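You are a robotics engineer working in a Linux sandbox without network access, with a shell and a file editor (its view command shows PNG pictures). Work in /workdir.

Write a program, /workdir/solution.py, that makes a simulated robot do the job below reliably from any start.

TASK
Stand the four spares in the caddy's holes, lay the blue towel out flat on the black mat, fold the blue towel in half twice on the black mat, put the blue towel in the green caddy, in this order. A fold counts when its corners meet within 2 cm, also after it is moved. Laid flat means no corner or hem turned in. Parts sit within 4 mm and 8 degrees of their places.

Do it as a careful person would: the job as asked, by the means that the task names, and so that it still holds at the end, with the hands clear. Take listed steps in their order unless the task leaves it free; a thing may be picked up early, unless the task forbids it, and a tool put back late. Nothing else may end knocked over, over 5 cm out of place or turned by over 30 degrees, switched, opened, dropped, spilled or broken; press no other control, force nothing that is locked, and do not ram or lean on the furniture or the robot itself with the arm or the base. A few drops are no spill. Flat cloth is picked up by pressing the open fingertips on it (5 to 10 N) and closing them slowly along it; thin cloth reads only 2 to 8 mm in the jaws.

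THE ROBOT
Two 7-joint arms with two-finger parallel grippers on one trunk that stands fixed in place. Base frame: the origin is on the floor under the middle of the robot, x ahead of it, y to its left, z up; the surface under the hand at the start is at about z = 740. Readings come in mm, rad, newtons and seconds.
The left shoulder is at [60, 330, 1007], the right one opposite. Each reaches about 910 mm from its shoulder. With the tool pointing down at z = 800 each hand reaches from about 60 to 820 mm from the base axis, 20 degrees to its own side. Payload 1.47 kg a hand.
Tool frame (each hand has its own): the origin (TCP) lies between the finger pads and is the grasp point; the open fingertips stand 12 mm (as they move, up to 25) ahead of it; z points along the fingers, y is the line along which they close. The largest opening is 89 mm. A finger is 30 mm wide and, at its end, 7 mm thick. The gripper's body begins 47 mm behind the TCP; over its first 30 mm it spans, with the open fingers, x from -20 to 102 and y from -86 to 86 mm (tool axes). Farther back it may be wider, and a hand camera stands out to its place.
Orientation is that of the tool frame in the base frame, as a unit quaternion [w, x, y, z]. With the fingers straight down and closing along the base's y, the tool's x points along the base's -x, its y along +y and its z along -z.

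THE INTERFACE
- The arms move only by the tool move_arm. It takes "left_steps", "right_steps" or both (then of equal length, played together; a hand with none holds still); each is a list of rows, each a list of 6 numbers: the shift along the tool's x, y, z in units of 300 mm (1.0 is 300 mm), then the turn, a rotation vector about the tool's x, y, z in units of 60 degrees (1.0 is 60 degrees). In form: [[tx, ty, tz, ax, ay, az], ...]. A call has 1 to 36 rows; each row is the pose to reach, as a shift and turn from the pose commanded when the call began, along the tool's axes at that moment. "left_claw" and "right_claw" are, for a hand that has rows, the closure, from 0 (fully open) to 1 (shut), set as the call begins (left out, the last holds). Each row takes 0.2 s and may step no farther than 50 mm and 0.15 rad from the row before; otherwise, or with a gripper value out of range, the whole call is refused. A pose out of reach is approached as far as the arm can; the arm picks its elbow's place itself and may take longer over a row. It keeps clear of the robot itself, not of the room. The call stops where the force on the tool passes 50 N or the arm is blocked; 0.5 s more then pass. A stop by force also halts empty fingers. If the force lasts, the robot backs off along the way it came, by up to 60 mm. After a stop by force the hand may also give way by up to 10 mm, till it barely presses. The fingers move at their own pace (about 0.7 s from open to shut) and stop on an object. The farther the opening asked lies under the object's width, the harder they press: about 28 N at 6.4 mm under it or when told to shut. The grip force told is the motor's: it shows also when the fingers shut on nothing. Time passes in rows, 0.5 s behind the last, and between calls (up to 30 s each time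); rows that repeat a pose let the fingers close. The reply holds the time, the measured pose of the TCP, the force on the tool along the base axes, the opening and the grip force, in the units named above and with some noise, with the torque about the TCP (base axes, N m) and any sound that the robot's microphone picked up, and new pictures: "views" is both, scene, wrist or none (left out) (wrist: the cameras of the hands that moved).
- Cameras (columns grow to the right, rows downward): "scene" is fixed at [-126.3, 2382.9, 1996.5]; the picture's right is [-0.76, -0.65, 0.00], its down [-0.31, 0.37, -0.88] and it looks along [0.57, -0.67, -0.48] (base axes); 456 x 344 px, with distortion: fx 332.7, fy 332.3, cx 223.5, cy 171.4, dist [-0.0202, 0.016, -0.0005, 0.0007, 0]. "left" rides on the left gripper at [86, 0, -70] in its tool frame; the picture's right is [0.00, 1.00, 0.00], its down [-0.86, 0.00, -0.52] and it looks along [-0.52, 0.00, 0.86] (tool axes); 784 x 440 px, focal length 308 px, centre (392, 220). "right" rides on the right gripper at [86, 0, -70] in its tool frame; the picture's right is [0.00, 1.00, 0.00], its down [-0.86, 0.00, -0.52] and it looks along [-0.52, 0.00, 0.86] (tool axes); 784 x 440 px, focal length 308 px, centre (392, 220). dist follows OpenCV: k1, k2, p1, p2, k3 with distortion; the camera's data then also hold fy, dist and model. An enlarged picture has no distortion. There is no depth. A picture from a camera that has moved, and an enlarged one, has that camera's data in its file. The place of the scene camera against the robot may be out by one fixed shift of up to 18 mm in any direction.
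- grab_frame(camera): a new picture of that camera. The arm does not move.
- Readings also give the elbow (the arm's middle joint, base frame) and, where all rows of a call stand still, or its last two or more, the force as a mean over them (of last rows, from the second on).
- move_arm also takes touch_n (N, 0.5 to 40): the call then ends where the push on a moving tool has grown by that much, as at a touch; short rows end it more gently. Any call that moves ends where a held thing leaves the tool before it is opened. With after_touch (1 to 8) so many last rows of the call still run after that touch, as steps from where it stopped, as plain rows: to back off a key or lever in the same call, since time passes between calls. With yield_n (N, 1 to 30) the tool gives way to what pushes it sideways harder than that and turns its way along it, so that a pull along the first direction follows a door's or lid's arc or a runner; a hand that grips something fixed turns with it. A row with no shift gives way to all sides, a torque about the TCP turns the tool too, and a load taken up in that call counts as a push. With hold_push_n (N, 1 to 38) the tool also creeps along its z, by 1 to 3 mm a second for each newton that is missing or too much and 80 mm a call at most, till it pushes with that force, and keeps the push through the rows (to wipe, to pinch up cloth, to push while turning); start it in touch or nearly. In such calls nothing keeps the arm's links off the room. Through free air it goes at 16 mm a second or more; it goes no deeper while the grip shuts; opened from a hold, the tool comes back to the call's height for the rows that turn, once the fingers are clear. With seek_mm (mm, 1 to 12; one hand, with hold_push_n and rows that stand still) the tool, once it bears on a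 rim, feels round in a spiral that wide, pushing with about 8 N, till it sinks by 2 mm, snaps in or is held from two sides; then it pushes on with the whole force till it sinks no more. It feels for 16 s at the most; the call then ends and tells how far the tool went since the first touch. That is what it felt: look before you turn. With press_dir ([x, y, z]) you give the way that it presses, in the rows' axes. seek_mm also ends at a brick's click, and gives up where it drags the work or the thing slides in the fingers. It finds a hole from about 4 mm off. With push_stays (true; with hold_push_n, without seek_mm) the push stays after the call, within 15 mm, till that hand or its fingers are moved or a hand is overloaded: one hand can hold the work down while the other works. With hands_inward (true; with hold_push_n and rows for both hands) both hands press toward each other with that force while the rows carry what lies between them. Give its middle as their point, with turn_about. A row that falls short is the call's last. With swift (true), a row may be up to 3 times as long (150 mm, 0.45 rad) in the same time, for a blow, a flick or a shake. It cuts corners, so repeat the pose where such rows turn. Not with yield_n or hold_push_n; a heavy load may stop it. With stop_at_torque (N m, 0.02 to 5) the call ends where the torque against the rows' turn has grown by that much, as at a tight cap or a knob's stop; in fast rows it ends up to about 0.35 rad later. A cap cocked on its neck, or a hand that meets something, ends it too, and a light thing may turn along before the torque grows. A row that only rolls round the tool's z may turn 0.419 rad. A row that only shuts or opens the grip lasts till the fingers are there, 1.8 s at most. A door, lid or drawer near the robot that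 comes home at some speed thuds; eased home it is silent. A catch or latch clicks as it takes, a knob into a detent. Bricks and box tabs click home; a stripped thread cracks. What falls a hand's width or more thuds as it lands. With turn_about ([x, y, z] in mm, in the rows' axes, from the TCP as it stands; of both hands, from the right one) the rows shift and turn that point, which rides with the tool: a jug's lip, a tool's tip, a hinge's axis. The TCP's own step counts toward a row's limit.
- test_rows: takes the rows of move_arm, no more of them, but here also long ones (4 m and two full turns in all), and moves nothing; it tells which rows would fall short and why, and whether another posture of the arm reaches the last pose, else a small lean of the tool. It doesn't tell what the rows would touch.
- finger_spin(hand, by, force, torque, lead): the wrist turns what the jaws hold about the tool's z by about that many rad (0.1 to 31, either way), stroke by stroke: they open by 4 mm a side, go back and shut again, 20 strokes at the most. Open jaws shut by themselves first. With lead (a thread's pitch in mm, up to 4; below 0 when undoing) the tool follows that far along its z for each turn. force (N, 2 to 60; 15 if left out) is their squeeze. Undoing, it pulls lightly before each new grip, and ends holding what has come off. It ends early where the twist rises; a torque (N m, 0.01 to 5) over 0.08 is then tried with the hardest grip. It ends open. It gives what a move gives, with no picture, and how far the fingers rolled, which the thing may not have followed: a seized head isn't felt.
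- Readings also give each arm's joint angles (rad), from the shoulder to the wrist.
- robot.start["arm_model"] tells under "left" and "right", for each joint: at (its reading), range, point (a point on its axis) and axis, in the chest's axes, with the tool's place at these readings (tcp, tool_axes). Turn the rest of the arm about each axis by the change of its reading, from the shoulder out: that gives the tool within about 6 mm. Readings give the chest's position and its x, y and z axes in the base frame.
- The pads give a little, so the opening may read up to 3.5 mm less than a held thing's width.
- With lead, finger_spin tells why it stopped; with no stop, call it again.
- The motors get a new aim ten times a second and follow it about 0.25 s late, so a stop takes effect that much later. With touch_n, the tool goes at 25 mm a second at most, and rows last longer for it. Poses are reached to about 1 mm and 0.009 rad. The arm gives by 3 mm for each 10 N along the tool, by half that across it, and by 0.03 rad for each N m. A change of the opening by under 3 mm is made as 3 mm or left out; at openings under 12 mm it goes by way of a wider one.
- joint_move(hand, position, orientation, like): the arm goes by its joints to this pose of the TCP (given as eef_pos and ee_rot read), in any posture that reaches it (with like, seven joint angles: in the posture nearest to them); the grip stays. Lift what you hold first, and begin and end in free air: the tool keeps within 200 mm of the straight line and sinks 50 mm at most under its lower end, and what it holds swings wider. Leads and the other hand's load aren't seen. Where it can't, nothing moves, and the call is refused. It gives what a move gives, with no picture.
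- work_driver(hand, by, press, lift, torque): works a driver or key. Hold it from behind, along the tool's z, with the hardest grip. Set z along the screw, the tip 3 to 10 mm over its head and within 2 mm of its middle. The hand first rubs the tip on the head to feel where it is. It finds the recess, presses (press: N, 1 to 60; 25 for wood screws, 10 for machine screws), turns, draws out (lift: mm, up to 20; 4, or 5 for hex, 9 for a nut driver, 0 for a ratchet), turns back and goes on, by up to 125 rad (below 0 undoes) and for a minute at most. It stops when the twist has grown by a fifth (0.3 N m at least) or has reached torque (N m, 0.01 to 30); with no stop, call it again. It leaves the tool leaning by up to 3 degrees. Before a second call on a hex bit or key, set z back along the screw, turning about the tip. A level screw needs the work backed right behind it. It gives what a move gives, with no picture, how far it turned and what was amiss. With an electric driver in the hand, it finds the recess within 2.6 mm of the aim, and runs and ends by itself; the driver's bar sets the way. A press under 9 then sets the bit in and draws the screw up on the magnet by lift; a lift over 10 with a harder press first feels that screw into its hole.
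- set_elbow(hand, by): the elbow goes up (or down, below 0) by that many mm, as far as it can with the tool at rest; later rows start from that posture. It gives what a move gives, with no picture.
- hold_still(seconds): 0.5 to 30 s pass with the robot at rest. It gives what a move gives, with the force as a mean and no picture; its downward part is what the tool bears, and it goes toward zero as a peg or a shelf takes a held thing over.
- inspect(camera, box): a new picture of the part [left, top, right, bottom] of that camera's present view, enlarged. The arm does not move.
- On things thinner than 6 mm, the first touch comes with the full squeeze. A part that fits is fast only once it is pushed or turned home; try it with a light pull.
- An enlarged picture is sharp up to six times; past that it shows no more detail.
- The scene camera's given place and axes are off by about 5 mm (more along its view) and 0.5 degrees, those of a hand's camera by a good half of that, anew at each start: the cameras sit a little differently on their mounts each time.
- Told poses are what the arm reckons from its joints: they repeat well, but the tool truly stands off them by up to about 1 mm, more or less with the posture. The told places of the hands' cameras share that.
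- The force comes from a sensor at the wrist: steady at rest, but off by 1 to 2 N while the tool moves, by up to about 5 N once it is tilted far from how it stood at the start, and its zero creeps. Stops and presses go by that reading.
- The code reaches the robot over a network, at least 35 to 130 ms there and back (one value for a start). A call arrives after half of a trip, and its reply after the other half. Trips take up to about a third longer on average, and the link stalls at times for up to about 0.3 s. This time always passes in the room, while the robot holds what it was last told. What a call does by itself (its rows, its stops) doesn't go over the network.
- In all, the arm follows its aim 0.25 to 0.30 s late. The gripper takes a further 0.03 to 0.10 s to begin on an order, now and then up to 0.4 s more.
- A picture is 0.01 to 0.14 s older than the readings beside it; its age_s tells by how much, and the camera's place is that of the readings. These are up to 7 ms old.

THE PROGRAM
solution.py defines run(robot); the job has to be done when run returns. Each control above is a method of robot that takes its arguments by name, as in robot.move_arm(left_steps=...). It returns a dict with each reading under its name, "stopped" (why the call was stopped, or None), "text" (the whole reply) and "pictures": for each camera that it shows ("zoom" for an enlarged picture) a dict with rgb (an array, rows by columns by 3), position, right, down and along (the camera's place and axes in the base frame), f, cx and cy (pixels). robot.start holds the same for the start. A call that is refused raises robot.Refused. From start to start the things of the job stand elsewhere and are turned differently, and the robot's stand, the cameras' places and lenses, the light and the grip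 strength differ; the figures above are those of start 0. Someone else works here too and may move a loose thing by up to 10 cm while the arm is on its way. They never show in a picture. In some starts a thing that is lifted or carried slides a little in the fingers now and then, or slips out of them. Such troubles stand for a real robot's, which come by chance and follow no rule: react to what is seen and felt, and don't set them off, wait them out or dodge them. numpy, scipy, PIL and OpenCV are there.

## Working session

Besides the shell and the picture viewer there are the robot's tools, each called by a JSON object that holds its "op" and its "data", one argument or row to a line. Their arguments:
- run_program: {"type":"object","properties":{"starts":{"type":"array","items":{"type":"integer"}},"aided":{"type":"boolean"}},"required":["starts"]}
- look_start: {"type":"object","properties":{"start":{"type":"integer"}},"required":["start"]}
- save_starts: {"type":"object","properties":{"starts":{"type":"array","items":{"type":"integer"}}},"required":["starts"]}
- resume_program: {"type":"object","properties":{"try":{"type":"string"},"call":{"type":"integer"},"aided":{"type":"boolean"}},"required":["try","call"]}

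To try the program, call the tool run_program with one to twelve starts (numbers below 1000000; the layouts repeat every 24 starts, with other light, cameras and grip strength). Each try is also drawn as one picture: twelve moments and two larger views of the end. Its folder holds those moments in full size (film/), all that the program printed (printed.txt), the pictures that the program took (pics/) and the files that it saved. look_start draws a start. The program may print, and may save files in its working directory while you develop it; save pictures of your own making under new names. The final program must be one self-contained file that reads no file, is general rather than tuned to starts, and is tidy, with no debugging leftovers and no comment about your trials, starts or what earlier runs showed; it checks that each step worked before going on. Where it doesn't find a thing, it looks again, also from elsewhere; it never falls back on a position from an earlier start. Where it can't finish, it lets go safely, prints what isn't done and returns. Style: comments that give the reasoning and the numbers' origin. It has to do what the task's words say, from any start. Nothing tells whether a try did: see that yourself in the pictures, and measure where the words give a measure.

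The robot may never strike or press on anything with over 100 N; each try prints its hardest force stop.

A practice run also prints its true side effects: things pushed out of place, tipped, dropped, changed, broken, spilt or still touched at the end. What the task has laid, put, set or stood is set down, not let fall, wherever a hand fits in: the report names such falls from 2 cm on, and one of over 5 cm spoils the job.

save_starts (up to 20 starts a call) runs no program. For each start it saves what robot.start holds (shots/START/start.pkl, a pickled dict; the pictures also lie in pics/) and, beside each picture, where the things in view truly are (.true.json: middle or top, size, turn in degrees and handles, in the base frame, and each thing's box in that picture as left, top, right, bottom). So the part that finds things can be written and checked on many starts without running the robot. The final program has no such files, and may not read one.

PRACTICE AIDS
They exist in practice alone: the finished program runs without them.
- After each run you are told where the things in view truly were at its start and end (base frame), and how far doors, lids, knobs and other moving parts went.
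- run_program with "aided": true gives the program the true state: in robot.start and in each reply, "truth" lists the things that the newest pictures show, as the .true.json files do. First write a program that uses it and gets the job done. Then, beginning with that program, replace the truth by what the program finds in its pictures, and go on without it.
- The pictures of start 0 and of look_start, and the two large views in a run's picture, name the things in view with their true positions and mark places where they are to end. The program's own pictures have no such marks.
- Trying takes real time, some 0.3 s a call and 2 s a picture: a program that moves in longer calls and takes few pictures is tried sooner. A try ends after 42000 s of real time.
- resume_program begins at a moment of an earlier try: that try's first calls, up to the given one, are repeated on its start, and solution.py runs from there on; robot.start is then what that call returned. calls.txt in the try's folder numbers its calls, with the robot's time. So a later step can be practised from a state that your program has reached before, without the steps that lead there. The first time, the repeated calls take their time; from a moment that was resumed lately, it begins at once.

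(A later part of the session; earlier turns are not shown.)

```bash
cd /workdir/src && cat d_1see.py d_2handle.py
```

```text
# ---------------------------------------------------------------------------------- seeing the towel

LENGTH, WIDTH = 350., 250.
DIAGONAL = np.hypot(LENGTH, WIDTH)
CLOTH = MAT + 2.5                        # the top of one layer on the mat


class Corner(namedtuple('Corner', 'index tip point angle')):
    """A bend of an outline: its index and tip there, and the point where its two sides would meet."""

    @property
    def gap(self):
        return distance(self.tip, self.point)

    @property
    def square(self):
        """Whether it looks like one of the towel's own corners, if perhaps a curled one."""
        return abs(self.angle - 90) < 24 and self.gap < 14

    @property
    def sharp(self):
        """Turned in by as little as 20 mm, a corner falls 12 mm short of its point."""
        return abs(self.angle - 90) < 14 and self.gap < 8


# start, end: on the hem. inward: the way from it on to its cloth. whole: it has a square corner at both ends.
Hem = namedtuple('Hem', 'start end inward whole merit')


class Shape:
    """The towel as it lies: its outline, counter-clockwise and a point a millimetre, and its corners."""

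    def __init__(self, view, contour, level):
        points = view.on_level(np.vstack([contour[::2], contour[:1]]), level)
        if cv2.contourArea(np.float32(points[:, :2]), True) < 0:
            points = points[::-1]
        along = np.r_[0, np.cumsum(np.linalg.norm(np.diff(points, axis=0), axis=1))]
        self.view = view
        self.outline = np.array([np.interp(np.arange(along[-1]), along, column) for column in points.T]).T
        self.area = area_of(self.outline) / (LENGTH * WIDTH)
        self.middle = self.outline.mean(0)
        # A corner is where the outline turns outward by more than 45 degrees within 50 mm each way.
        ahead, behind = np.roll(self.outline, -50, 0) - self.outline, self.outline - np.roll(self.outline, 50, 0)
        bend = gaussian_filter1d(angle_from(behind, ahead), 8, mode='wrap')
        peaks = np.nonzero((bend > 45) & (bend == maximum_filter1d(bend, 81, mode='wrap')))[0]
        self.corners = [self.corner_at(index) for index in peaks]

    def along(self, index, steps):
        return self.outline[(index + np.asarray(steps)) % len(self.outline)]

    def depth(self, point):
        """How far inside the outline a point is."""
        return cv2.pointPolygonTest(np.float32(self.outline[::4, :2]), (float(point[0]), float(point[1])), True)

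    def corner_at(self, index):
        sides = []
        for way in (1, -1):
            points = self.along(index, way * np.arange(25, 70))
            direction = np.linalg.svd(points - points.mean(0), full_matrices=False)[2][0]
            sides.append((points.mean(0), direction * np.sign(direction @ (points[-1] - points[0]))))
        angle = angle_from(sides[0][1], sides[1][1]) % 360
        point = meeting_point(sides)[0] if 30 < angle < 150 else self.outline[index]
        steps = np.arange(-25, 26)
        index += steps[np.linalg.norm(self.along(index, steps) - point, axis=1).argmin()]
        return Corner(index, self.along(index, 0), point, angle)

    def hem_from(self, corner, way):
        """Follows the hem from a corner, forward (1) or back (-1) along the outline, while it runs straight."""
        points = self.along(corner.index, way * np.arange(400))
        steps = np.arange(40, 365)
        bend = way * angle_from(points[steps] - points[np.maximum(steps - 80, 8)], points[steps + 20] - points[steps])
        last = np.argmax(np.r_[np.abs(bend[:-1]) > 30, True])
        end = points[steps[last] + 10]
        others = [other for other in self.corners if other.square and distance(other.tip, end) < 25]
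        end, clarity = others[0].tip if others else end, 0.02
        if bend[last] < 0 and steps[last] < 200:
            end, clarity = self.hem_within(points[8], points[steps[last]], way)
        inward = way * toward(heading_of(end - corner.tip) + 90)
        return Hem(corner.tip, end, inward, bool(others), min(distance(corner.tip, end), 300) + 3000 * clarity)

    def hem_within(self, start, notch, way):
        """Where two hems cross, the upper one goes on over the cloth as a thin dark line.

        Returns its end and by what part it is darker; grain alone gives up to 0.004.
        """
        light = np.log(self.view.rgb[..., 1:].mean(2) + 10)
        dark = (cv2.GaussianBlur(light, (0, 0), 2.5) - cv2.GaussianBlur(light, (0, 0), 0.9)).clip(-0.02, 0.02)
        lines = []
        for angle in range(-12, 13):
            direction = toward(heading_of(notch - start) + angle)
            for aside in range(-4, 5, 2):
                points = notch + aside * np.cross(UP, direction) + np.arange(25, 105)[:, None] * direction
                lines.append((sample(dark, self.view.pixels(points)).mean(), angle))
        clarity, angle = max(lines)
        if clarity < 0.005:
            return notch, 0.
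        direction = toward(heading_of(notch - start) + angle)
        ends = notch + np.arange(0, LENGTH - distance(start, notch), 4)[:, None] * direction
        beside = [self.depth(end + 10 * way * np.cross(UP, direction)) > 0 for end in ends]
        return ends[max(np.argmin(beside + [False]) - 1, 0)], clarity


def find_towel(view, area, level=CLOTH):
    """The shape of the largest blue patch within the area, or None."""
    mask = opened(view.mask('towel'), 2)
    mask[rows, columns] = area.holds(view.on_level(np.c_[columns, rows] + .5, level))
    found = patches(mask, (60 * view.focal / (view.eye[2] - level)) ** 2)
    return Shape(view, found[0], level) if found else None


# ---------------------------------------------------------------------------------- handling cloth

EMPTY = 0.9                              # shut jaws read up to 0.4 mm; with one layer in them, 1.5 or more
PINCH = 42                               # jaws this wide raise a ridge; narrower ones slide over the cloth
SCRAPE = 68                              # four layers need this much to buckle in


def touching(point, axes, opening):
    """The pose in which the fingertips' lowest edge is on the mat at the point."""
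    edge = [-15 * np.sign(axes[2, 0]) * (abs(axes[2, 0]) > 0.05), 0, finger_length(opening)]
    return at_height(point, MAT) - axes @ edge, axes


def reach_down(rig, hand, spot, heading):
    """The steepest orientation that reaches the spot with the jaws closing across a heading, or None.

    Both fingertips have to touch, so the tool can lean only along that heading; backward by
    little, as that brings the camera down. Far out, the heading has to give way toward the arm's.
    """
    toward_arm = wrap(bearing(hand, spot) - heading)
    for give, lean in ((0, 0), (0, 15), (0, -15), (0, 28), (25, 28), (50, 28), (75, 28)):
        axes = tool(heading + np.clip(toward_arm, -give, give), lean)
        if rig.reaches(hand, raised(touching(spot, axes, PINCH), 10)):
            return axes


def check_cloth(rig, hands):
    for hand in hands:
        if rig.opening(hand) < EMPTY:
            raise Setback(f'the {hand} hand has no cloth in it')


def gather(rig, spots, openings, force, still=np.zeros(3)):
    """Presses the fingertips on the cloth at {hand: (point, axes)}, closes them along it and lifts it.

    The hands are so stiff that one layer more under a finger takes the other off the cloth, so at
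    each of the openings they are tilted till both fingers bear. With `still`, the way from the TCP
    to one finger, the hand moves so that this finger stays where it is.
    """
    def load(hand):
        return np.array([rig.reply[hand + '_ft_force'], rig.reply[hand + '_ft_torque']])

    def press(opening, tilts, shift=0):
        rig.play({hand: [(rig.position(hand) + shift * still, rig.axes(hand) @ turn([1, 0, 0], tilt))] * 2
                  for hand, tilt in tilts.items()}, opening, hold_push_n=force)

    poses = {hand: touching(*spot, openings[0]) for hand, spot in spots.items()}
    for hand in sorted(poses, reverse=True):          # the right hand first, as it has been looking from the middle
        rig.posture(hand, raised(poses[hand], 110))
    rig.move({hand: raised(pose, 35) for hand, pose in poses.items()}, openings[0], rest=2)
    free = {hand: load(hand) for hand in poses}
    rig.move({hand: raised(pose, 4) for hand, pose in poses.items()}, step=5, touch_n=force - 2)
    for opening, narrower in zip(openings, [*openings[1:], 0]):
        tilts = dict.fromkeys(poses, 0.)
        for _ in range(6 if opening > 35 else 1):
            press(opening, tilts)
            for hand, tilt in tilts.items():
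                push, torque = (load(hand) - free[hand]) @ rig.axes(hand)
                # Where the push acts: -1 and 1 are the two fingertips.
                where = (1000 * torque[0] + finger_length(opening) * push[1]) / max(-push[2], 2) / (opening / 2 + 3.5)
                tilt = -tilt / 2 if tilt * where < 0 else np.sign(where) * (abs(tilt) or 65 / opening)
                tilts[hand] = tilt * (abs(where) > 0.6)
                DBG.setdefault('lv', []).append('%s%.1f' % (hand[0], where))  #DBG
            if not any(tilts.values()):
                break
        note('level', opening, *DBG.pop('lv'), *[rig.axes(h)[2, 1] * 57.3 for h in poses], *[rig.position(h) for h in poses])  #DBG
        if opening in DBG.get('watch', ()): zoom(rig, list(poses)[0], 'o%d' % opening)  #DBG
        if still.any():
            press(None, dict.fromkeys(poses, 0.), (opening - narrower) / 2)
    press(0, dict.fromkeys(poses, 0.))
    rig.rise(list(spots), 15)
    note('pinch', [rig.opening(hand) for hand in spots]); towel('pinched')  #DBG
    check_cloth(rig, spots)


def pinch(rig, spots):
    """Takes up the top layer as a ridge."""
    gather(rig, spots, [PINCH], 8)
    rig.rise(list(spots), 25)


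def scrape(rig, edge, inward):
    """Takes up all layers at an edge with the right hand.

    One finger pins them, so that they cannot shift, while the other pushes the edge along the mat.
    """
    axes = turn(np.cross(inward, UP), 4) @ tool(heading_of(inward) - 90)
    gather(rig, {'right': (edge + (SCRAPE / 2 - 7) * inward, axes)}, range(SCRAPE, 10, -10), 6, inward)


def drag(rig, spots, goals):
    """Slides the towel over the table under the fingertips, which unlike a pinch leaves no crease."""
    axes = tool(0, 15)
    poses = {hand: touching(spot, axes, PINCH) for hand, spot in spots.items()}
    rig.move({hand: [raised(pose, 110), raised(pose, 20)] for hand, pose in poses.items()}, PINCH)
    rig.move({hand: raised(pose, 3) for hand, pose in poses.items()}, step=5, touch_n=4)
    push = dict(hold_push_n=4, press_dir=(axes.T @ -UP).tolist())
    rig.play({hand: [rig.pose(hand)] * 2 for hand in spots}, **push)
    rig.move({hand: (rig.position(hand) + at_height(goals[hand] - spots[hand], 0), None) for hand in spots}, step=12, **push)
    rig.rise(list(spots), 70)


def shake(rig, hands, times=2):
    """Jerks the cloth up and down by 100 mm, which shakes out folds that friction would keep."""
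    rig.play({hand: [raised(rig.pose(hand), by) for by in (-100, -100, 0, 0) * times + (0, 0)] for hand in hands},
             swift=True)
    check_cloth(rig, hands)


def abreast(rig, base, span, *stages):
    """Routes for two hands side by side through (ahead of the base, height over the mat, lean) stages.

    The jaws close across the line between the hands; each camera stays on the side that it is on.
    """
    line = rig.position('left') - rig.position('right')
    return {hand: [(base.point(ahead, SIDE[hand] * span / 2, MAT + height),
                    tool(base.heading, lean, -90 * np.sign(rig.axes(hand)[:, 0] @ line))) for ahead, height, lean in stages]
            for hand in HANDS}


def front_of(bench, left=0.):
    """A base for two hands on the table's edge, before the middle of the mat."""
    return around((bench.edge, bench.mat.centre[1] + left), 0)


def stretch(rig, most):
    """Draws the hands apart till the cloth pulls with 3 N; returns the span that leaves it just slack."""
    line = at_height(rig.position('left') - rig.position('right'), 0)
    more = (most * unit(line) - line) / 2
    rig.move({hand: (rig.position(hand) + SIDE[hand] * more, None) for hand in HANDS}, step=5, touch_n=3)
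    check_cloth(rig, HANDS)
    note('span', distance(*map(rig.position, HANDS)), [rig.opening(hand) for hand in HANDS])  #DBG
    return distance(*map(rig.position, HANDS)) - 10


def release(rig, hands, opening=32):
    """Lets go and draws off; returns where."""
    points = [rig.position(hand) for hand in hands]
    rig.grip(hands, opening)
    rig.rise(hands, 70)
    return points


def stand_by(rig, hand):
    rig.posture(hand, outstretched(hand, (440, 310 * SIDE[hand], 1100), 25))


def look_at_towel(rig, mat):
    """The towel's shape, from where the open fingers hide nothing on the table."""
    area = mat._replace(centre=mat.point(0, 90), length=mat.length + 160, width=mat.width + 270)
    stand_by(rig, 'left')
    for offset in ELSEWHERE:
        rig.posture('right', looking(np.array([570, -60, MAT + 430]) + offset))
        rig.grip('right', WIDE)
        shape = find_towel(rig.view('right'), area)
        if shape is not None:
            keep(shape.view, 'towel', [c.point for c in shape.corners]); towel()  #DBG
            return shape
    raise Setback('the towel is not to be seen')


def lay_in_row(rig, hand):
    """Shakes out what one hand holds and draws it down across the mat; returns where it let go."""
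    rig.move({hand: [outstretched(hand, (620, rig.position(hand)[1], MAT + 330), 20),
                     outstretched(hand, (610, -150 * SIDE[hand], MAT + 360), 30)]})
    shake(rig, [hand])
    rig.move({hand: [outstretched(hand, (620, 70 * SIDE[hand], MAT + 80), 10),
                     outstretched(hand, (620, 130 * SIDE[hand], MAT + 45), 0)]})
    return release(rig, [hand])


def put_down(rig, bench):
    """Frees the hands after a setback. Cloth that hangs from them is laid on the mat first.

    Returns where they then let it go, or None if none was hanging.
    """
    low = [hand for hand in HANDS if rig.position(hand)[2] < MAT + 110]
    aloft = [hand for hand in HANDS if EMPTY < rig.opening(hand) < 20 and hand not in low]
    if low:
        rig.move({hand: (at_height(rig.position(hand), MAT + 35), None) for hand in low}, step=5, touch_n=3)
        release(rig, low)
    if len(aloft) == 2:
        span = min(distance(*map(rig.position, HANDS)), 300)
        rig.move(abreast(rig, front_of(bench, 45), span, (60, 370, 10), (80, 200, 10), (220, 45, 10)))
        return release(rig, HANDS)
    if aloft:
        stand_by(rig, OTHER[aloft[0]])
        return lay_in_row(rig, aloft[0])


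def recover(rig, bench, setback):
    """Reports a setback and puts the towel down, over again if that meets with one too."""
    print(f'Trying again: {setback}.')
    note('SETBACK', setback)  #DBG
    for _ in range(3):
        try:
            return put_down(rig, bench)
        except Setback as another:
            print(f'Trying again: {another}.')
            note('SETBACK2', another)  #DBG
```

```bash
cd /workdir/src && cat d_3spread.py
```

```text
# ---------------------------------------------------------------------------------- spreading

def within_reach(spot):
    """Both fingertips are on the table, and the hand is clear of the caddy and of the rack at the left."""
    return spot[0] > 502 and -262 < spot[1] < 215


def trail(rig, mat, shape, held):
    """Takes a heap up by its rim, far from where it was last held, and lays it down in a row."""
    hand = 'left' if shape.middle[1] > mat.centre[1] else 'right'
    spots = np.stack(np.meshgrid(np.arange(500., 900, 6), np.arange(-300., 300, 6)), -1).reshape(-1, 2)
    spots = [spot for spot in spots if within_reach(spot) and shape.depth(spot) > 20]
    away = np.mean(held, 0)[:2] if held else np.array([900., 300 * SIDE[hand]]) + DBG.get('jitter', 0)
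    stand_by(rig, OTHER[hand])
    for spot in sorted(spots, key=lambda spot: -distance(spot, away)):
        axes = reach_down(rig, hand, spot, bearing(hand, spot))
        if axes is not None:
            pinch(rig, {hand: (spot, axes)})
            return lay_in_row(rig, hand)
    raise Setback('the towel is out of reach')


def grips_at(rig, spots):
    """{hand: (spot, axes)} with the jaws closing across the line between two spots, if both hands get there.

    The ridge that they raise then runs from hand to hand, and the cloth hangs from it in one plane.
    """
    left, right = sorted(spots, key=lambda spot: -spot[1])
    # The wrists need 150 mm, and one hand cannot work behind the other.
    if distance(left, right) < 150 or left[1] - right[1] < 0.5 * distance(left, right):
        return None
    grips = {}
    for hand, spot in zip(HANDS, (left, right)):
        outward = heading_of(SIDE[hand] * (left - right))
        axes = reach_down(rig, hand, spot, outward)
        if axes is None and distance(left, right) > 300:       # there is room for a camera between the hands
            axes = reach_down(rig, hand, spot, outward + 180)
        if axes is None or not within_reach(spot):
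            return None
        grips[hand] = spot, axes
    return grips


def spot_near(shape, end, other, inward, margin):
    """Where to pinch near one end of a line: on the line, or just inside it if it is a hem."""
    way = unit(other - end)
    across = np.cross(UP, way) if inward is None else inward
    offsets = np.arange(-40 if inward is None else -8, 61, 2)
    for along in range(17 + margin, 70, 3):           # at 17 mm the finger is on the cloth with its whole width
        point = end + along * way
        on = [offset for offset in offsets if shape.depth(point + offset * across) > 0]
        if len(on) > 18:
            # The outer finger goes 5 mm inside a hem.
            first = on[0] if inward is None or on[0] > offsets[0] else 0
            return point + across * min(first + PINCH / 2 + 5 + margin if inward is not None else 10, (first + on[-1]) / 2)
    return end + 40 * way


def best_grips(rig, shape, held, margin):
    """Where the two hands should take the towel next, and the hem that this is, if it is one.

    What hung lowest at the last lay is a true corner and lies open; where it was held it may be
    bunched. Held by a hem that starts at such a corner, all the rest of the towel hangs free.
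    """
    def freshness(corner):
        return min(150, *(distance(corner.tip[:2], point[:2]) for point in held))

    hems = [shape.hem_from(corner, way) for corner in shape.corners if corner.square and freshness(corner) > 90
            for way in (1, -1)]
    # Held by a short hem, the towel would only come to lie lengthwise, with its long hems out of reach.
    hems = [hem for hem in hems if not (hem.whole and distance(hem.start, hem.end) < WIDTH + 12)]
    DBG['hems'] = hems  #DBG
    pairs = sorted(combinations(shape.corners, 2),
                   key=lambda pair: -distance(pair[0].tip, pair[1].tip) - sum(map(freshness, pair)) / 2)
    for line in sorted(hems, key=lambda hem: -hem.merit) + [Hem(a.tip, b.tip, None, False, 0) for a, b in pairs]:
        grips = grips_at(rig, [spot_near(shape, *ends, line.inward, margin)
                               for ends in ((line.start, line.end), (line.end, line.start))])
        if grips:
            return grips, line
    return None, None


def hang(rig, bench, grips):
    """Lifts the towel by two spots, shakes it and pulls it taut; returns the span of the hands."""
    pinch(rig, grips)
    rig.move(abreast(rig, front_of(bench, 65), distance(*map(rig.position, HANDS)) - 20, (110, 370, 10)))
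    span = stretch(rig, DIAGONAL)
    rig.move(abreast(rig, front_of(bench, 65), span - 15, (110, 370, 10)))
    shake(rig, HANDS)
    if DBG.get('scene'): scene('hung')  #DBG
    return stretch(rig, DIAGONAL)


def draw_on(rig, bench, span, whole):
    """Draws the hanging towel on over the table's edge, which strokes its lower corners open."""
    note('draw on')  #DBG
    # A long hem is held with a span of 320 mm. Any more has to stay off the caddy, any less within reach.
    base = front_of(bench, abs(span - 320) / 2)
    # From a whole hem the full width hangs down; from any other line, less.
    end = WIDTH + 15 if whole else WIDTH - 15
    rig.move(abreast(rig, base, span, (-60, 370, 0), (-60, 90, 0)), rest=2)
    rig.move(abreast(rig, base, span, (end - 90, 60, 8), (end, 34, 17 if whole else 10)), step=25)
    check_cloth(rig, HANDS)
    return release(rig, HANDS)


def far_corners(shape):
    """{hand: corner} for the two corners that are farthest from the robot."""
    corners = sorted(shape.corners, key=lambda corner: -corner.point[0])[:2]
    if len(corners) < 2:
        raise Setback('the towel shows no corners')
    return dict(zip(HANDS, sorted(corners, key=lambda corner: -corner.point[1])))


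def lay_flat(rig, bench, span):
    """Lays the towel down from its far hem toward the robot.

    The pinch has folded the held hem, so that is let go just past the table's edge, where it
    drops open. Then the towel is slid back on to the mat.
    """
    note('lay flat')  #DBG
    base = front_of(bench)
    rig.move(abreast(rig, base, span, (323, 290, 35), (323, 250, 35)), rest=2)
    rig.move(abreast(rig, base, span, (128, 80, 5), (-25, 55, 0), (-25, 26, 0)), step=25)
    check_cloth(rig, HANDS)
    release(rig, HANDS)
    mat = bench.mat
    corners = far_corners(look_at_towel(rig, mat))
    spots = {hand: corner.tip - [14, 36 * SIDE[hand], 0] for hand, corner in corners.items()}
    apart = distance(*spots.values())
    goals = {hand: mat.point(WIDTH + 5 - mat.length / 2, SIDE[hand] * apart / 2, CLOTH) for hand in HANDS}
    drag(rig, spots, goals)
    return list(goals.values())


def lies_flat(shape, mat):
    """Whether the towel is open, on the mat and crosswise. A hem turned in by 15 mm takes 4 percent off the area."""
    tips = [corner.tip for corner in shape.corners]
    return (shape.area > 0.99 and len(tips) == 4 and all(corner.sharp for corner in shape.corners)
            and mat.holds(tips, 5).all() and Box.around(tips).width > LENGTH - 20)


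def spread(rig, bench, held):
    """Lays the towel out again and again, each time by better spots, till it is flat; returns its shape."""
    misses, laid = 0, False
    for _ in range(DBG.get('rounds', 30)):
        shape = look_at_towel(rig, bench.mat)
        note('area', shape.area * 100, TRUTH.get('blue towel', {}).get('lies_open', 0) * 100, [(int(c.angle), int(c.gap)) for c in shape.corners], 'real', time.time() - DBG['t0'])  #DBG
        DBG.setdefault('areas', []).append(int(shape.area * 100))  #DBG
        if lies_flat(shape, bench.mat):
            return shape
        try:
            grips, line = best_grips(rig, shape, held, 4 * (misses % 4)) if held else (None, None)
            if grips is None:
                held, laid = trail(rig, bench.mat, shape, held), False
            else:
                show_grips(shape, grips)  #DBG
                span = hang(rig, bench, grips)
                # If laying it flat has just failed, it is turned over, to be taken by its other hem.
                whole = line.whole and span > LENGTH - 50
                laid = whole and not laid
                held = lay_flat(rig, bench, span) if laid else draw_on(rig, bench, span, whole)
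            misses = 0
        except Setback as setback:
            held, misses = recover(rig, bench, setback) or held, misses + 1
    raise Setback('the towel would not lie flat')
```

```bash
cd /workdir/src && cat d_4fold.py dbg.py t6.py
```

```text
# ---------------------------------------------------------------------------------- folding

# The second fold needs a grip on both layers, and a pinch takes only the upper one. So the first
# fold is laid with its near side just over the table's edge, where it can be taken by its faces.
OVERHANG = 28


def look_closely(rig, point, layers):
    """The rectangle round the folded towel, heading away from the robot."""
    stand_by(rig, 'left')
    for offset in ELSEWHERE / 2:
        rig.posture('right', looking(at_height(point, MAT + 300) - [40, 0, 0] + offset))
        rig.grip('right', WIDE)
        shape = find_towel(rig.view('right'), around(point, 420), MAT + 2.5 * layers)
        if shape is not None:
            box = Box.around(shape.outline)
            keep(shape.view, 'close'); towel(); note('box', box, shape.area * LENGTH * WIDTH / box.length / box.width * 100); gaps('fold%d' % (layers // 2))  #DBG
            return box
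    raise Setback('the towel is not to be seen')


def check_fold(box, length, width):
    """Layers that have shifted make the outline larger. Well folded, it reads about 7 mm over size."""
    if not (-8 < box.length - length < 20 and -8 < box.width - width < 20):
        raise Setback(f'the fold came out {box.length:.0f} by {box.width:.0f} mm')


def fold_once(rig, bench, shape):
    """Pinches up the towel's short middle line, so that its halves hang side by side, and lays them down."""
    corners = sorted((corner.point for corner in shape.corners), key=lambda point: point[0])
    near, far = np.mean(corners[:2], 0), np.mean(corners[2:], 0)
    way = unit(far - near)
    # One hand works behind the other; with these leans the arms' middles stay 150 mm apart.
    # A leaning finger touches with its near edge, so the two spots are not equally far in.
    leans = {'right': 15, 'left': 28}
    spots = {'right': far - 25 * way, 'left': near + 8 * way}
    pinch(rig, {hand: (spots[hand], tool(heading_of(way), leans[hand])) for hand in leans})
    xs = {hand: bench.edge - OVERHANG + 0.98 * (rig.position(hand) - near) @ way for hand in HANDS}
    hems = bench.mat.centre[1] + LENGTH / 4

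    def routes(*stages):
        return {hand: [(np.array([xs[hand], hems - right, MAT + height]), turn([1, 0, 0], tilt) @ tool(0, leans[hand]))
                       for right, height, tilt in stages] for hand in HANDS}

    rig.rise(HANDS, 175)
    rig.move(routes((-60, 230, 0)), rest=4)
    # The hems touch the mat at a height of 190 mm. The hands keep moving on from before that,
    # so that both hems trail and neither is rolled under.
    rig.move(routes((-45, 196, 0), (-5, 176, 0)), step=10)
    towel('trailing')  #DBG
    rig.move(routes((85, 90, 8), (LENGTH / 2 - 5, 38, 15)), step=20)
    check_cloth(rig, HANDS)
    release(rig, HANDS)
    half = look_closely(rig, np.array([bench.edge + 100, hems - LENGTH / 4]), 2)
    check_fold(half, WIDTH, LENGTH / 2)
    return half


def by_faces(hand, tip, pitch, opening=0.):
    """The pose with the lower fingertip at `tip`, the fingers pointing ahead and `pitch` below level.

    The cameras are outward. The wrist gets straight at a pitch of 57 degrees; with cos 57 = 0.55 of
    the arm's bearing as its slant, the hand is then in the arm's plane and the forearm need not turn over.
    """
    slant = 0.55 * bearing(hand, (540, tip[1]))
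    axes = turn([0, 1, 0], pitch) @ turn(UP, slant) @ tool(0, 90, -90 * SIDE[hand])
    return np.array(tip, float) - axes @ [0, -SIDE[hand] * opening / 2, finger_length(opening)], axes


def bending_up(hand, y):
    """Two poses between which the wrist goes from bent down to bent up within the arm's plane."""
    return [outstretched(hand, (x, y, MAT + height), lean, -90 * SIDE[hand]) for x, height, lean in ((500, 230, 15), (460, 130, 55))]


LEVEL = 29                               # any nearer to level, the forearm meets the trunk


def take_near_side(rig, edge, ys):
    """Scoops up the side that droops over the table's edge at {hand: y} and grips it."""
    def routes(hands, *stages):
        return {hand: [by_faces(hand, (edge - back, ys[hand], TABLE + 2 + up), LEVEL, opening) for back, up, opening in stages]
                for hand in hands}

    for hand in ('right', 'left'):
        rig.posture(hand, bending_up(hand, ys[hand])[0])
    rig.move({hand: bending_up(hand, ys[hand]) + route for hand, route in routes(HANDS, (50, 40, 75)).items()}, 75)
    hands = HANDS
    for gap in (8, 11, 5):
        rig.move(routes(hands, (50, -42, 75)), 75)
        # Drawing back as it rises, a finger straightens the cloth rather than rucking it.
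        rig.move(routes(hands, (gap, -42, 75), (gap, -28, 75), (gap + 7, 0, 75)), step=5, touch_n=4)
        note('scooped', gap, rig.stopped)  #DBG
        if not rig.stopped:
            for opening in (50, 25, 0):
                rig.move(routes(hands, (gap + 7, 0, opening)), opening, rest=2)
            note('held', [rig.opening(hand) for hand in HANDS], why(rig), rig.reply['right_elbow']); towel()  #DBG
            hands = [hand for hand in hands if not EMPTY < rig.opening(hand) < 6]     # a crumpled corner reads 10 mm
            if not hands:
                return
            rig.move(routes(hands, (gap + 7, 0, 25)), 25, rest=2)
        rig.move(routes(hands, (55, -10, 25)), step=15)
    raise Setback('the side at the edge could not be gripped')


# The way of the fingertips in the second fold: the part of the way across, the height and the hands'
# pitch. The arc is flattened to 90 mm from 107, to leave the other half in peace.
TURN_OVER = ((0.02, 25, 35), (0.12, 58, 45), (0.3, 82, 58), (0.5, 90, 70), (0.7, 80, 80), (0.88, 52, 88), (1, 16, 94))
FLAP = 28                                # how far the hems fall on beyond the fingertips when they are let go


def fold_again(rig, bench, half):
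    """Turns the near half over on to the far half by its two corners."""
    across = {hand: SIDE[hand] * (LENGTH / 4 - 16) for hand in HANDS}
    starts = {hand: np.array([bench.edge - 10, half.point(-100, across[hand])[1], TABLE + 2]) for hand in HANDS}
    ends = {hand: half.point(half.length / 2 - 3 - FLAP, across[hand], TABLE + 2) for hand in HANDS}
    try:
        take_near_side(rig, bench.edge, {hand: starts[hand][1] for hand in HANDS})
        rig.move({hand: [by_faces(hand, starts[hand] + part * (ends[hand] - starts[hand]) + up * UP, pitch)
                         for part, up, pitch in TURN_OVER] for hand in HANDS}, step=15, rest=1)
        towel('landed')  #DBG
        check_cloth(rig, HANDS)
    except Setback:
        rig.grip(HANDS, 14)
        rig.move({hand: [(rig.position(hand) - 25 * rig.axes(hand)[:, 2], None), *bending_up(hand, starts[hand][1])[::-1]]
                  for hand in HANDS})
        raise
    # Going on ahead, the near fingers stroke the hems down.
    rig.grip(HANDS, 20)
    rig.move({hand: [by_faces(hand, ends[hand] + [ahead, 0, up], pitch) for ahead, up, pitch in ((25, 22, 85), (25, 100, 70))]
              for hand in HANDS}, step=15)
    pile = look_closely(rig, half.point(WIDTH / 4), 4)
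    check_fold(pile, WIDTH / 2, LENGTH / 2)
    return pile


def compartment_of(caddy):
    """The caddy's floor, from its near wall to its block."""
    return Box(caddy.box.point(-27), caddy.box.heading, caddy.box.length - 64, caddy.box.width - 8)


def carry(rig, pile, floor):
    """Takes the folded towel by its closed side and lays it in the caddy, the open side first."""
    inward = toward(pile.heading)
    scrape(rig, pile.point(-pile.length / 2), inward)
    if rig.opening('right') < 4.5:                    # all four layers, doubled, read 7 mm
        raise Setback('the hand has only a part of the folded towel')
    axes = tool(floor.heading)

    def route(*stages):
        return {'right': [(floor.point(ahead, left, CADDY_FLOOR + finger_length(0) + height), axes)
                          for ahead, left, height in stages]}

    # Hanging free, the layers would spread. So the open side trails all the way: round a bend on the mat,
    # in which the corners are on the outside, and then over the caddy's rim.
    pivot = at_height(rig.position('right'), MAT + finger_length(0) + 20) + 45 * toward(pile.heading - 90)
    rig.move({'right': [(pivot + 45 * toward(pile.heading + 90 + angle), tool(pile.heading - 90 + angle))
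                        for angle in range(0, 91, 15)]}, step=12)
    towel('turned'); keep(rig.view('right'), 'over')  #DBG
    rim = floor.width / 2
    rig.move(route((-15, rim + 85, 20), (-10, rim + 50, 42)), step=10)
    towel('before'); keep(rig.view('right'), 'over')  #DBG
    rig.move(route((-5, rim - 15, 42)), step=10)
    towel('on rim'); keep(rig.view('right'), 'over')  #DBG
    rig.move(route((0, rim - 50, 28), (5, -2, 14)), step=10)
    towel('laid'); keep(rig.view('right'), 'over3')  #DBG
    check_cloth(rig, ['right'])
    rig.move(route((5, -14, 14)), 50, rest=3)
    rig.rise('right', 70)


def look_into(rig, floor):
    """The towel's shape in the caddy, or None."""
    rig.posture('right', looking(floor.point(-40, 0, MAT + 300)))
    rig.grip('right', WIDE)
    shape = find_towel(rig.view('right'), floor._replace(width=floor.width + 60), CADDY_FLOOR + 10)
    if shape: keep(shape.view, 'in'); towel(); note('box', Box.around(shape.outline, 90)); gaps('in')  #DBG
    return shape


def fetch_back(rig, floor):
    """Takes the towel out of the caddy again, if it is there; returns where it was let go."""
    shape = look_into(rig, floor)
    if shape is None:
        return None
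    spots = [floor.point(ahead, left) for ahead in range(-60, 41, 10) for left in range(-30, 31, 10)]
    pinch(rig, {'right': (max(spots, key=shape.depth), tool(floor.heading + 90))})
    rig.move({'right': (at_height(rig.position('right'), MAT + 360), None)})
    return lay_in_row(rig, 'right')


def stow_towel(rig, bench, steps):
    """Spreads, folds and stows the towel; whatever goes wrong after the spreading, it starts afresh."""
    held, floor = None, None
    for _ in range(DBG.get('tries', 6)):
        try:
            held = floor and fetch_back(rig, floor) or held
        except Setback as setback:
            recover(rig, bench, setback)
            continue
        steps.clear()
        shape = spread(rig, bench, held)
        try:
            steps.append('laid flat')
            pile = fold_again(rig, bench, fold_once(rig, bench, shape))
            steps.append('folded')
            floor = compartment_of(search(rig, find_caddy, 'the caddy'))
            note('floor', floor)  #DBG
            carry(rig, pile, floor)
            shape = look_into(rig, floor)
            if shape is None or not floor.holds(shape.outline, 5).all():
                raise Setback('the towel is not wholly in the caddy')
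            check_fold(Box.around(shape.outline, floor.heading + 90), WIDTH / 2, LENGTH / 2)
            steps.append('put in the caddy')
            return
        except Setback as setback:
            held = recover(rig, bench, setback)
    raise Setback('the towel would not stay folded')


# ---- development hooks
import time, pickle
np.set_printoptions(precision=1, suppress=True, linewidth=200)
TRUTH = {}; DBG = dict(n=0, calls=0, elbow=0, t0=time.time(), verbose=False, rig=None, log=[])
def dbg_truth(reply, count=0):
    DBG['calls'] += count
    for t in reply.get('truth', None) or []:
        TRUTH[t['name'] + ('T' if 'top' in t else '')] = t
def dbg_call(rig, control):
    DBG['rig'] = rig; DBG['calls'] += 1; dbg_truth(rig.reply)
    e = rig.reply['right_elbow'][1]
    if e < -385 and e < DBG['elbow'] - 3: DBG['elbow'] = e; note('ELBOW', e, rig.position('right'))
    if DBG['verbose']: note(control, *[(rig.position(h), rig.opening(h), np.round(rig.reply[h + '_joint angles'], 1).tolist()) for h in HANDS], str(rig.stopped)[:60])
def say(*a):
    print('%.0f' % (DBG['rig'].reply['clock'] if DBG['rig'] else 0), *[round(float(x), 1) if isinstance(x, (float, np.floating)) else x for x in a])
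def note(*a):
    with open('notes.txt', 'a') as f: print('%.0f #%d' % (DBG['rig'].reply['clock'] if DBG['rig'] else 0, DBG['calls']), *[round(float(x), 1) if isinstance(x, (float, np.floating)) else x for x in a], file=f)
def corners():
    t = TRUTH.get('blue towel'); return t and np.array(t['own_corners'])
def towel(tag=''):
    c = corners()
    if c is not None: note('TOWEL', tag, c.astype(int).tolist(), int(TRUTH['blue towel']['top_z']))
def keep(view, name='', marks=(), lines=(), true=True):
    o = np.ascontiguousarray(view.rgb.clip(0, 255).astype(np.uint8)[:, :, ::-1])
    for p in marks: cv2.circle(o, tuple(map(int, view.pixels(p))), 4, (0, 255, 255), 1)
    for l in lines: cv2.polylines(o, [view.pixels(l).astype(np.int32)], True, (0, 255, 0), 1)
    if true and corners() is not None:
        for i, p in enumerate(corners()):
            q = tuple(map(int, np.clip(view.pixels(p), -99, 999))); cv2.circle(o, q, 2, (0, 0, 255), 1); cv2.putText(o, str(i), (q[0] + 4, q[1]), 0, 0.45, (0, 0, 255))
    DBG['n'] += 1; cv2.putText(o, '%d %s t=%.0f' % (DBG['n'], name, DBG['rig'].reply['clock'] if DBG['rig'] else 0), (10, 22), 0, 0.7, (0, 255, 0), 2)
    cv2.imwrite('top%03d.png' % DBG['n'], o)
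    DBG['log'].append((name, view.eye, view.axes, view.rgb.clip(0, 255).astype(np.uint8), dict(TRUTH), (view.focal, view.middle)))
def scene(name='', at=(590, -20, 950.), size=330):
    robot = DBG['rig'].robot
    if 'sview' not in DBG:
        p = robot.start.get('pictures', {}).get('scene')
        if p is None: p = robot.grab_frame(camera='scene')['pictures']['scene']; DBG['calls'] += 1
        DBG['sview'] = View(p)
    v = DBG['sview']; u = v.pixels(at); k = v.focal * size / distance(at, v.eye)
    r = robot.inspect(camera='scene', box=[int(u[0] - k * 1.3), int(u[1] - k), int(min(456, u[0] + k * 1.3)), int(u[1] + k)]); dbg_truth(r, 1); keep(View(r['pictures']['zoom']), name); towel(name)
def dbg_end():
    pickle.dump(DBG['log'], open('log.pkl', 'wb')); say('real', time.time() - DBG['t0'])
ARM={'left': {'at': [0.47717, -0.08604, 0.0384, 2.06123, 0.00349, 1.16658, -2.62759], 'range': [[-3.05433, 3.05433], [-2.02458, 2.05949], [-3.05433, 3.05433], [-0.05236, 3.15905], [-3.05433, 3.05433], [-1.65806, 3.10669], [-3.05433, 3.05433]], 'point': [[60.0, 330.0, 0.0], [60.0, 330.0, 0.0], [37.6, 341.6, 291.9], [83.2, 315.8, 296.4], [383.8, 145.7, 232.9], [383.8, 145.7, 232.9], [449.9, 108.4, 135.8]], 'axis': [[0.0, 0.0, -1.0], [0.4592, 0.8883, 0.0], [0.0763, -0.0394, -0.9963], [0.4928, 0.8701, 0.0033], [-0.8005, 0.4519, 0.3936], [0.4916, 0.8708, 0.0], [0.0002, -0.0002, 1.0]], 'slides': [False, False, False, False, False, False, False], 'tcp': [449.9, 108.4, -14.0], 'tool_axes': [[-1.0, 0.0, 0.0002], [0.0, 1.0, 0.0002], [-0.0002, 0.0002, -1.0]]}, 'right': {'at': [-1.53135, -0.50702, 1.34809, 1.95913, 0.51103, 1.33884, 2.79846], 'range': [[-3.05433, 3.05433], [-2.02458, 2.05949], [-3.05433, 3.05433], [-0.05236, 3.15905], [-3.05433, 3.05433], [-1.65806, 3.10669], [-3.05433, 3.05433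]], 'point': [[60.0, -330.0, 0.0], [60.0, -330.0, 0.0], [54.4, -187.8, 256.1], [105.9, -195.9, 261.8], [447.2, -277.6, 248.2], [447.2, -277.6, 248.2], [518.7, -302.8, 151.1]], 'axis': [[0.0, 0.0, 1.0], [0.9992, 0.0395, 0.0], [-0.0192, 0.4852, 0.8742], [0.1871, 0.8606, -0.4736], [0.9163, -0.3267, -0.2318], [0.3364, 0.9417, 0.0024], [-0.001, 0.003, -1.0]], 'slides': [False, False, False, False, False, False, False], 'tcp': [518.5, -302.4, 1.3], 'tool_axes': [[-1.0, -0.0001, 0.001], [-0.0001, 1.0, 0.003], [-0.001, 0.003, -1.0]]}, 'chest': [0.1, -0.1, 1007.1]}
def dbg_start(robot):
    robot.start.setdefault('arm_model', ARM); robot.start.setdefault('chest position', ARM['chest']); dbg_truth(robot.start)

def resumed(robot, setup=None):
    rig = Rig(robot); DBG['rig'] = rig
    if setup:
        note('SETUP', repr(setup))
        rig.shift = {h: np.array(v) for h, v in setup['shift'].items()}; rig.gains = {h: np.array(v) for h, v in setup['gains'].items()}
        return rig, Bench(Box(np.array(setup['mat'][0]), *setup['mat'][1:]), 480.)
    rig.reply = robot.hold_still(seconds=0.5); rig.grip(HANDS, WIDE); DBG['calls'] += 3
    robot.start['pictures'] = {h: robot.grab_frame(camera=h)['pictures'][h] for h in HANDS}
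    return rig, set_up(rig)
LAYOUTS={0: [450, 108, 993], 1: [438, 150, 1000], 2: [380, 98, 1082], 3: [454, 89, 1003], 4: [451, 103, 1027], 5: [446, 125, 1059], 6: [432, 165, 1026], 7: [434, 160, 1036], 8: [382, 90, 1074], 9: [366, 138, 1079], 10: [382, 84, 1070], 11: [492, 89, 1039], 12: [376, 108, 1070], 13: [372, 124, 1080], 14: [446, 123, 1058], 15: [440, 145, 1003], 16: [383, 84, 1084], 17: [445, 127, 1018], 18: [451, 103, 1027], 19: [452, 99, 1052], 20: [442, 136, 1036], 21: [448, 115, 980], 22: [384, 78, 1083], 23: [438, 149, 1040]}
def layout(robot): return min(LAYOUTS, key=lambda k: distance(LAYOUTS[k], robot.start['left_eef_pos']))

def resumed_any(robot):
    """SETUPS: {clock: (name, setup)}"""
    name, setup = SETUPS[min(SETUPS, key=lambda c: abs(c - robot.start['clock']))]
    DBG['name'] = name; return resumed(robot, setup)

def show_grips(shape, grips):
    p = 'top%03d.png' % DBG['n']; o = cv2.imread(p); P = lambda q: tuple(map(int, shape.view.pixels(q)))
    for h, (q, R) in grips.items():
        q = at_height(q, CLOTH)
        for sg in (1, -1): cv2.line(o, P(q + sg * 24 * R[:, 1] + 15 * R[:, 0]), P(q + sg * 24 * R[:, 1] - 15 * R[:, 0]), (255, 0, 255), 2)
    cv2.imwrite(p, o)

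def zoom(rig, hand, name, box=(232, 100, 552, 340)):
    r = rig.robot.inspect(camera=hand, box=list(box)); dbg_truth(r, 1); keep(View(r['pictures']['zoom'], rig.shift[hand], rig.gains[hand]), name); towel(name)
def gaps(tag):
    c = corners()
    if c is None: return
    pairs = ((0, 3), (1, 2)) if tag == 'fold1' else list(combinations(range(4), 2))
    g = max(distance(c[a], c[b]) for a, b in pairs); h = max(distance(c[a, :2], c[b, :2]) for a, b in pairs)
    note('GAP', tag, g, h, (c - c.mean(0)).astype(int).tolist()); DBG.setdefault('gaps', []).append('%s %d/%d' % (tag, g, h))
def why(rig):
    odd = [l for l in rig.reply['text'].split(chr(10)) if not l.startswith(('clock', 'left_', 'right_', 'chest', 'left joints', 'right joints', 'truth'))]
    return [(rig.position(h), rig.joints(h).round(1).tolist()) for h in HANDS], odd
def run(robot):
    rig = Rig(robot); steps = []
    try:
        bench = set_up(rig); note('edge', bench.edge)
        left = stand_spares(rig, bench.mat)
        note('SPARES DONE', left)
        if left: say('left', left)
        stow_towel(rig, bench, steps)
    except Setback as e: say('SETBACK', e)
    finally: say(DBG.get('areas'), DBG.get('gaps'), steps[-1:]); dbg_end()
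```

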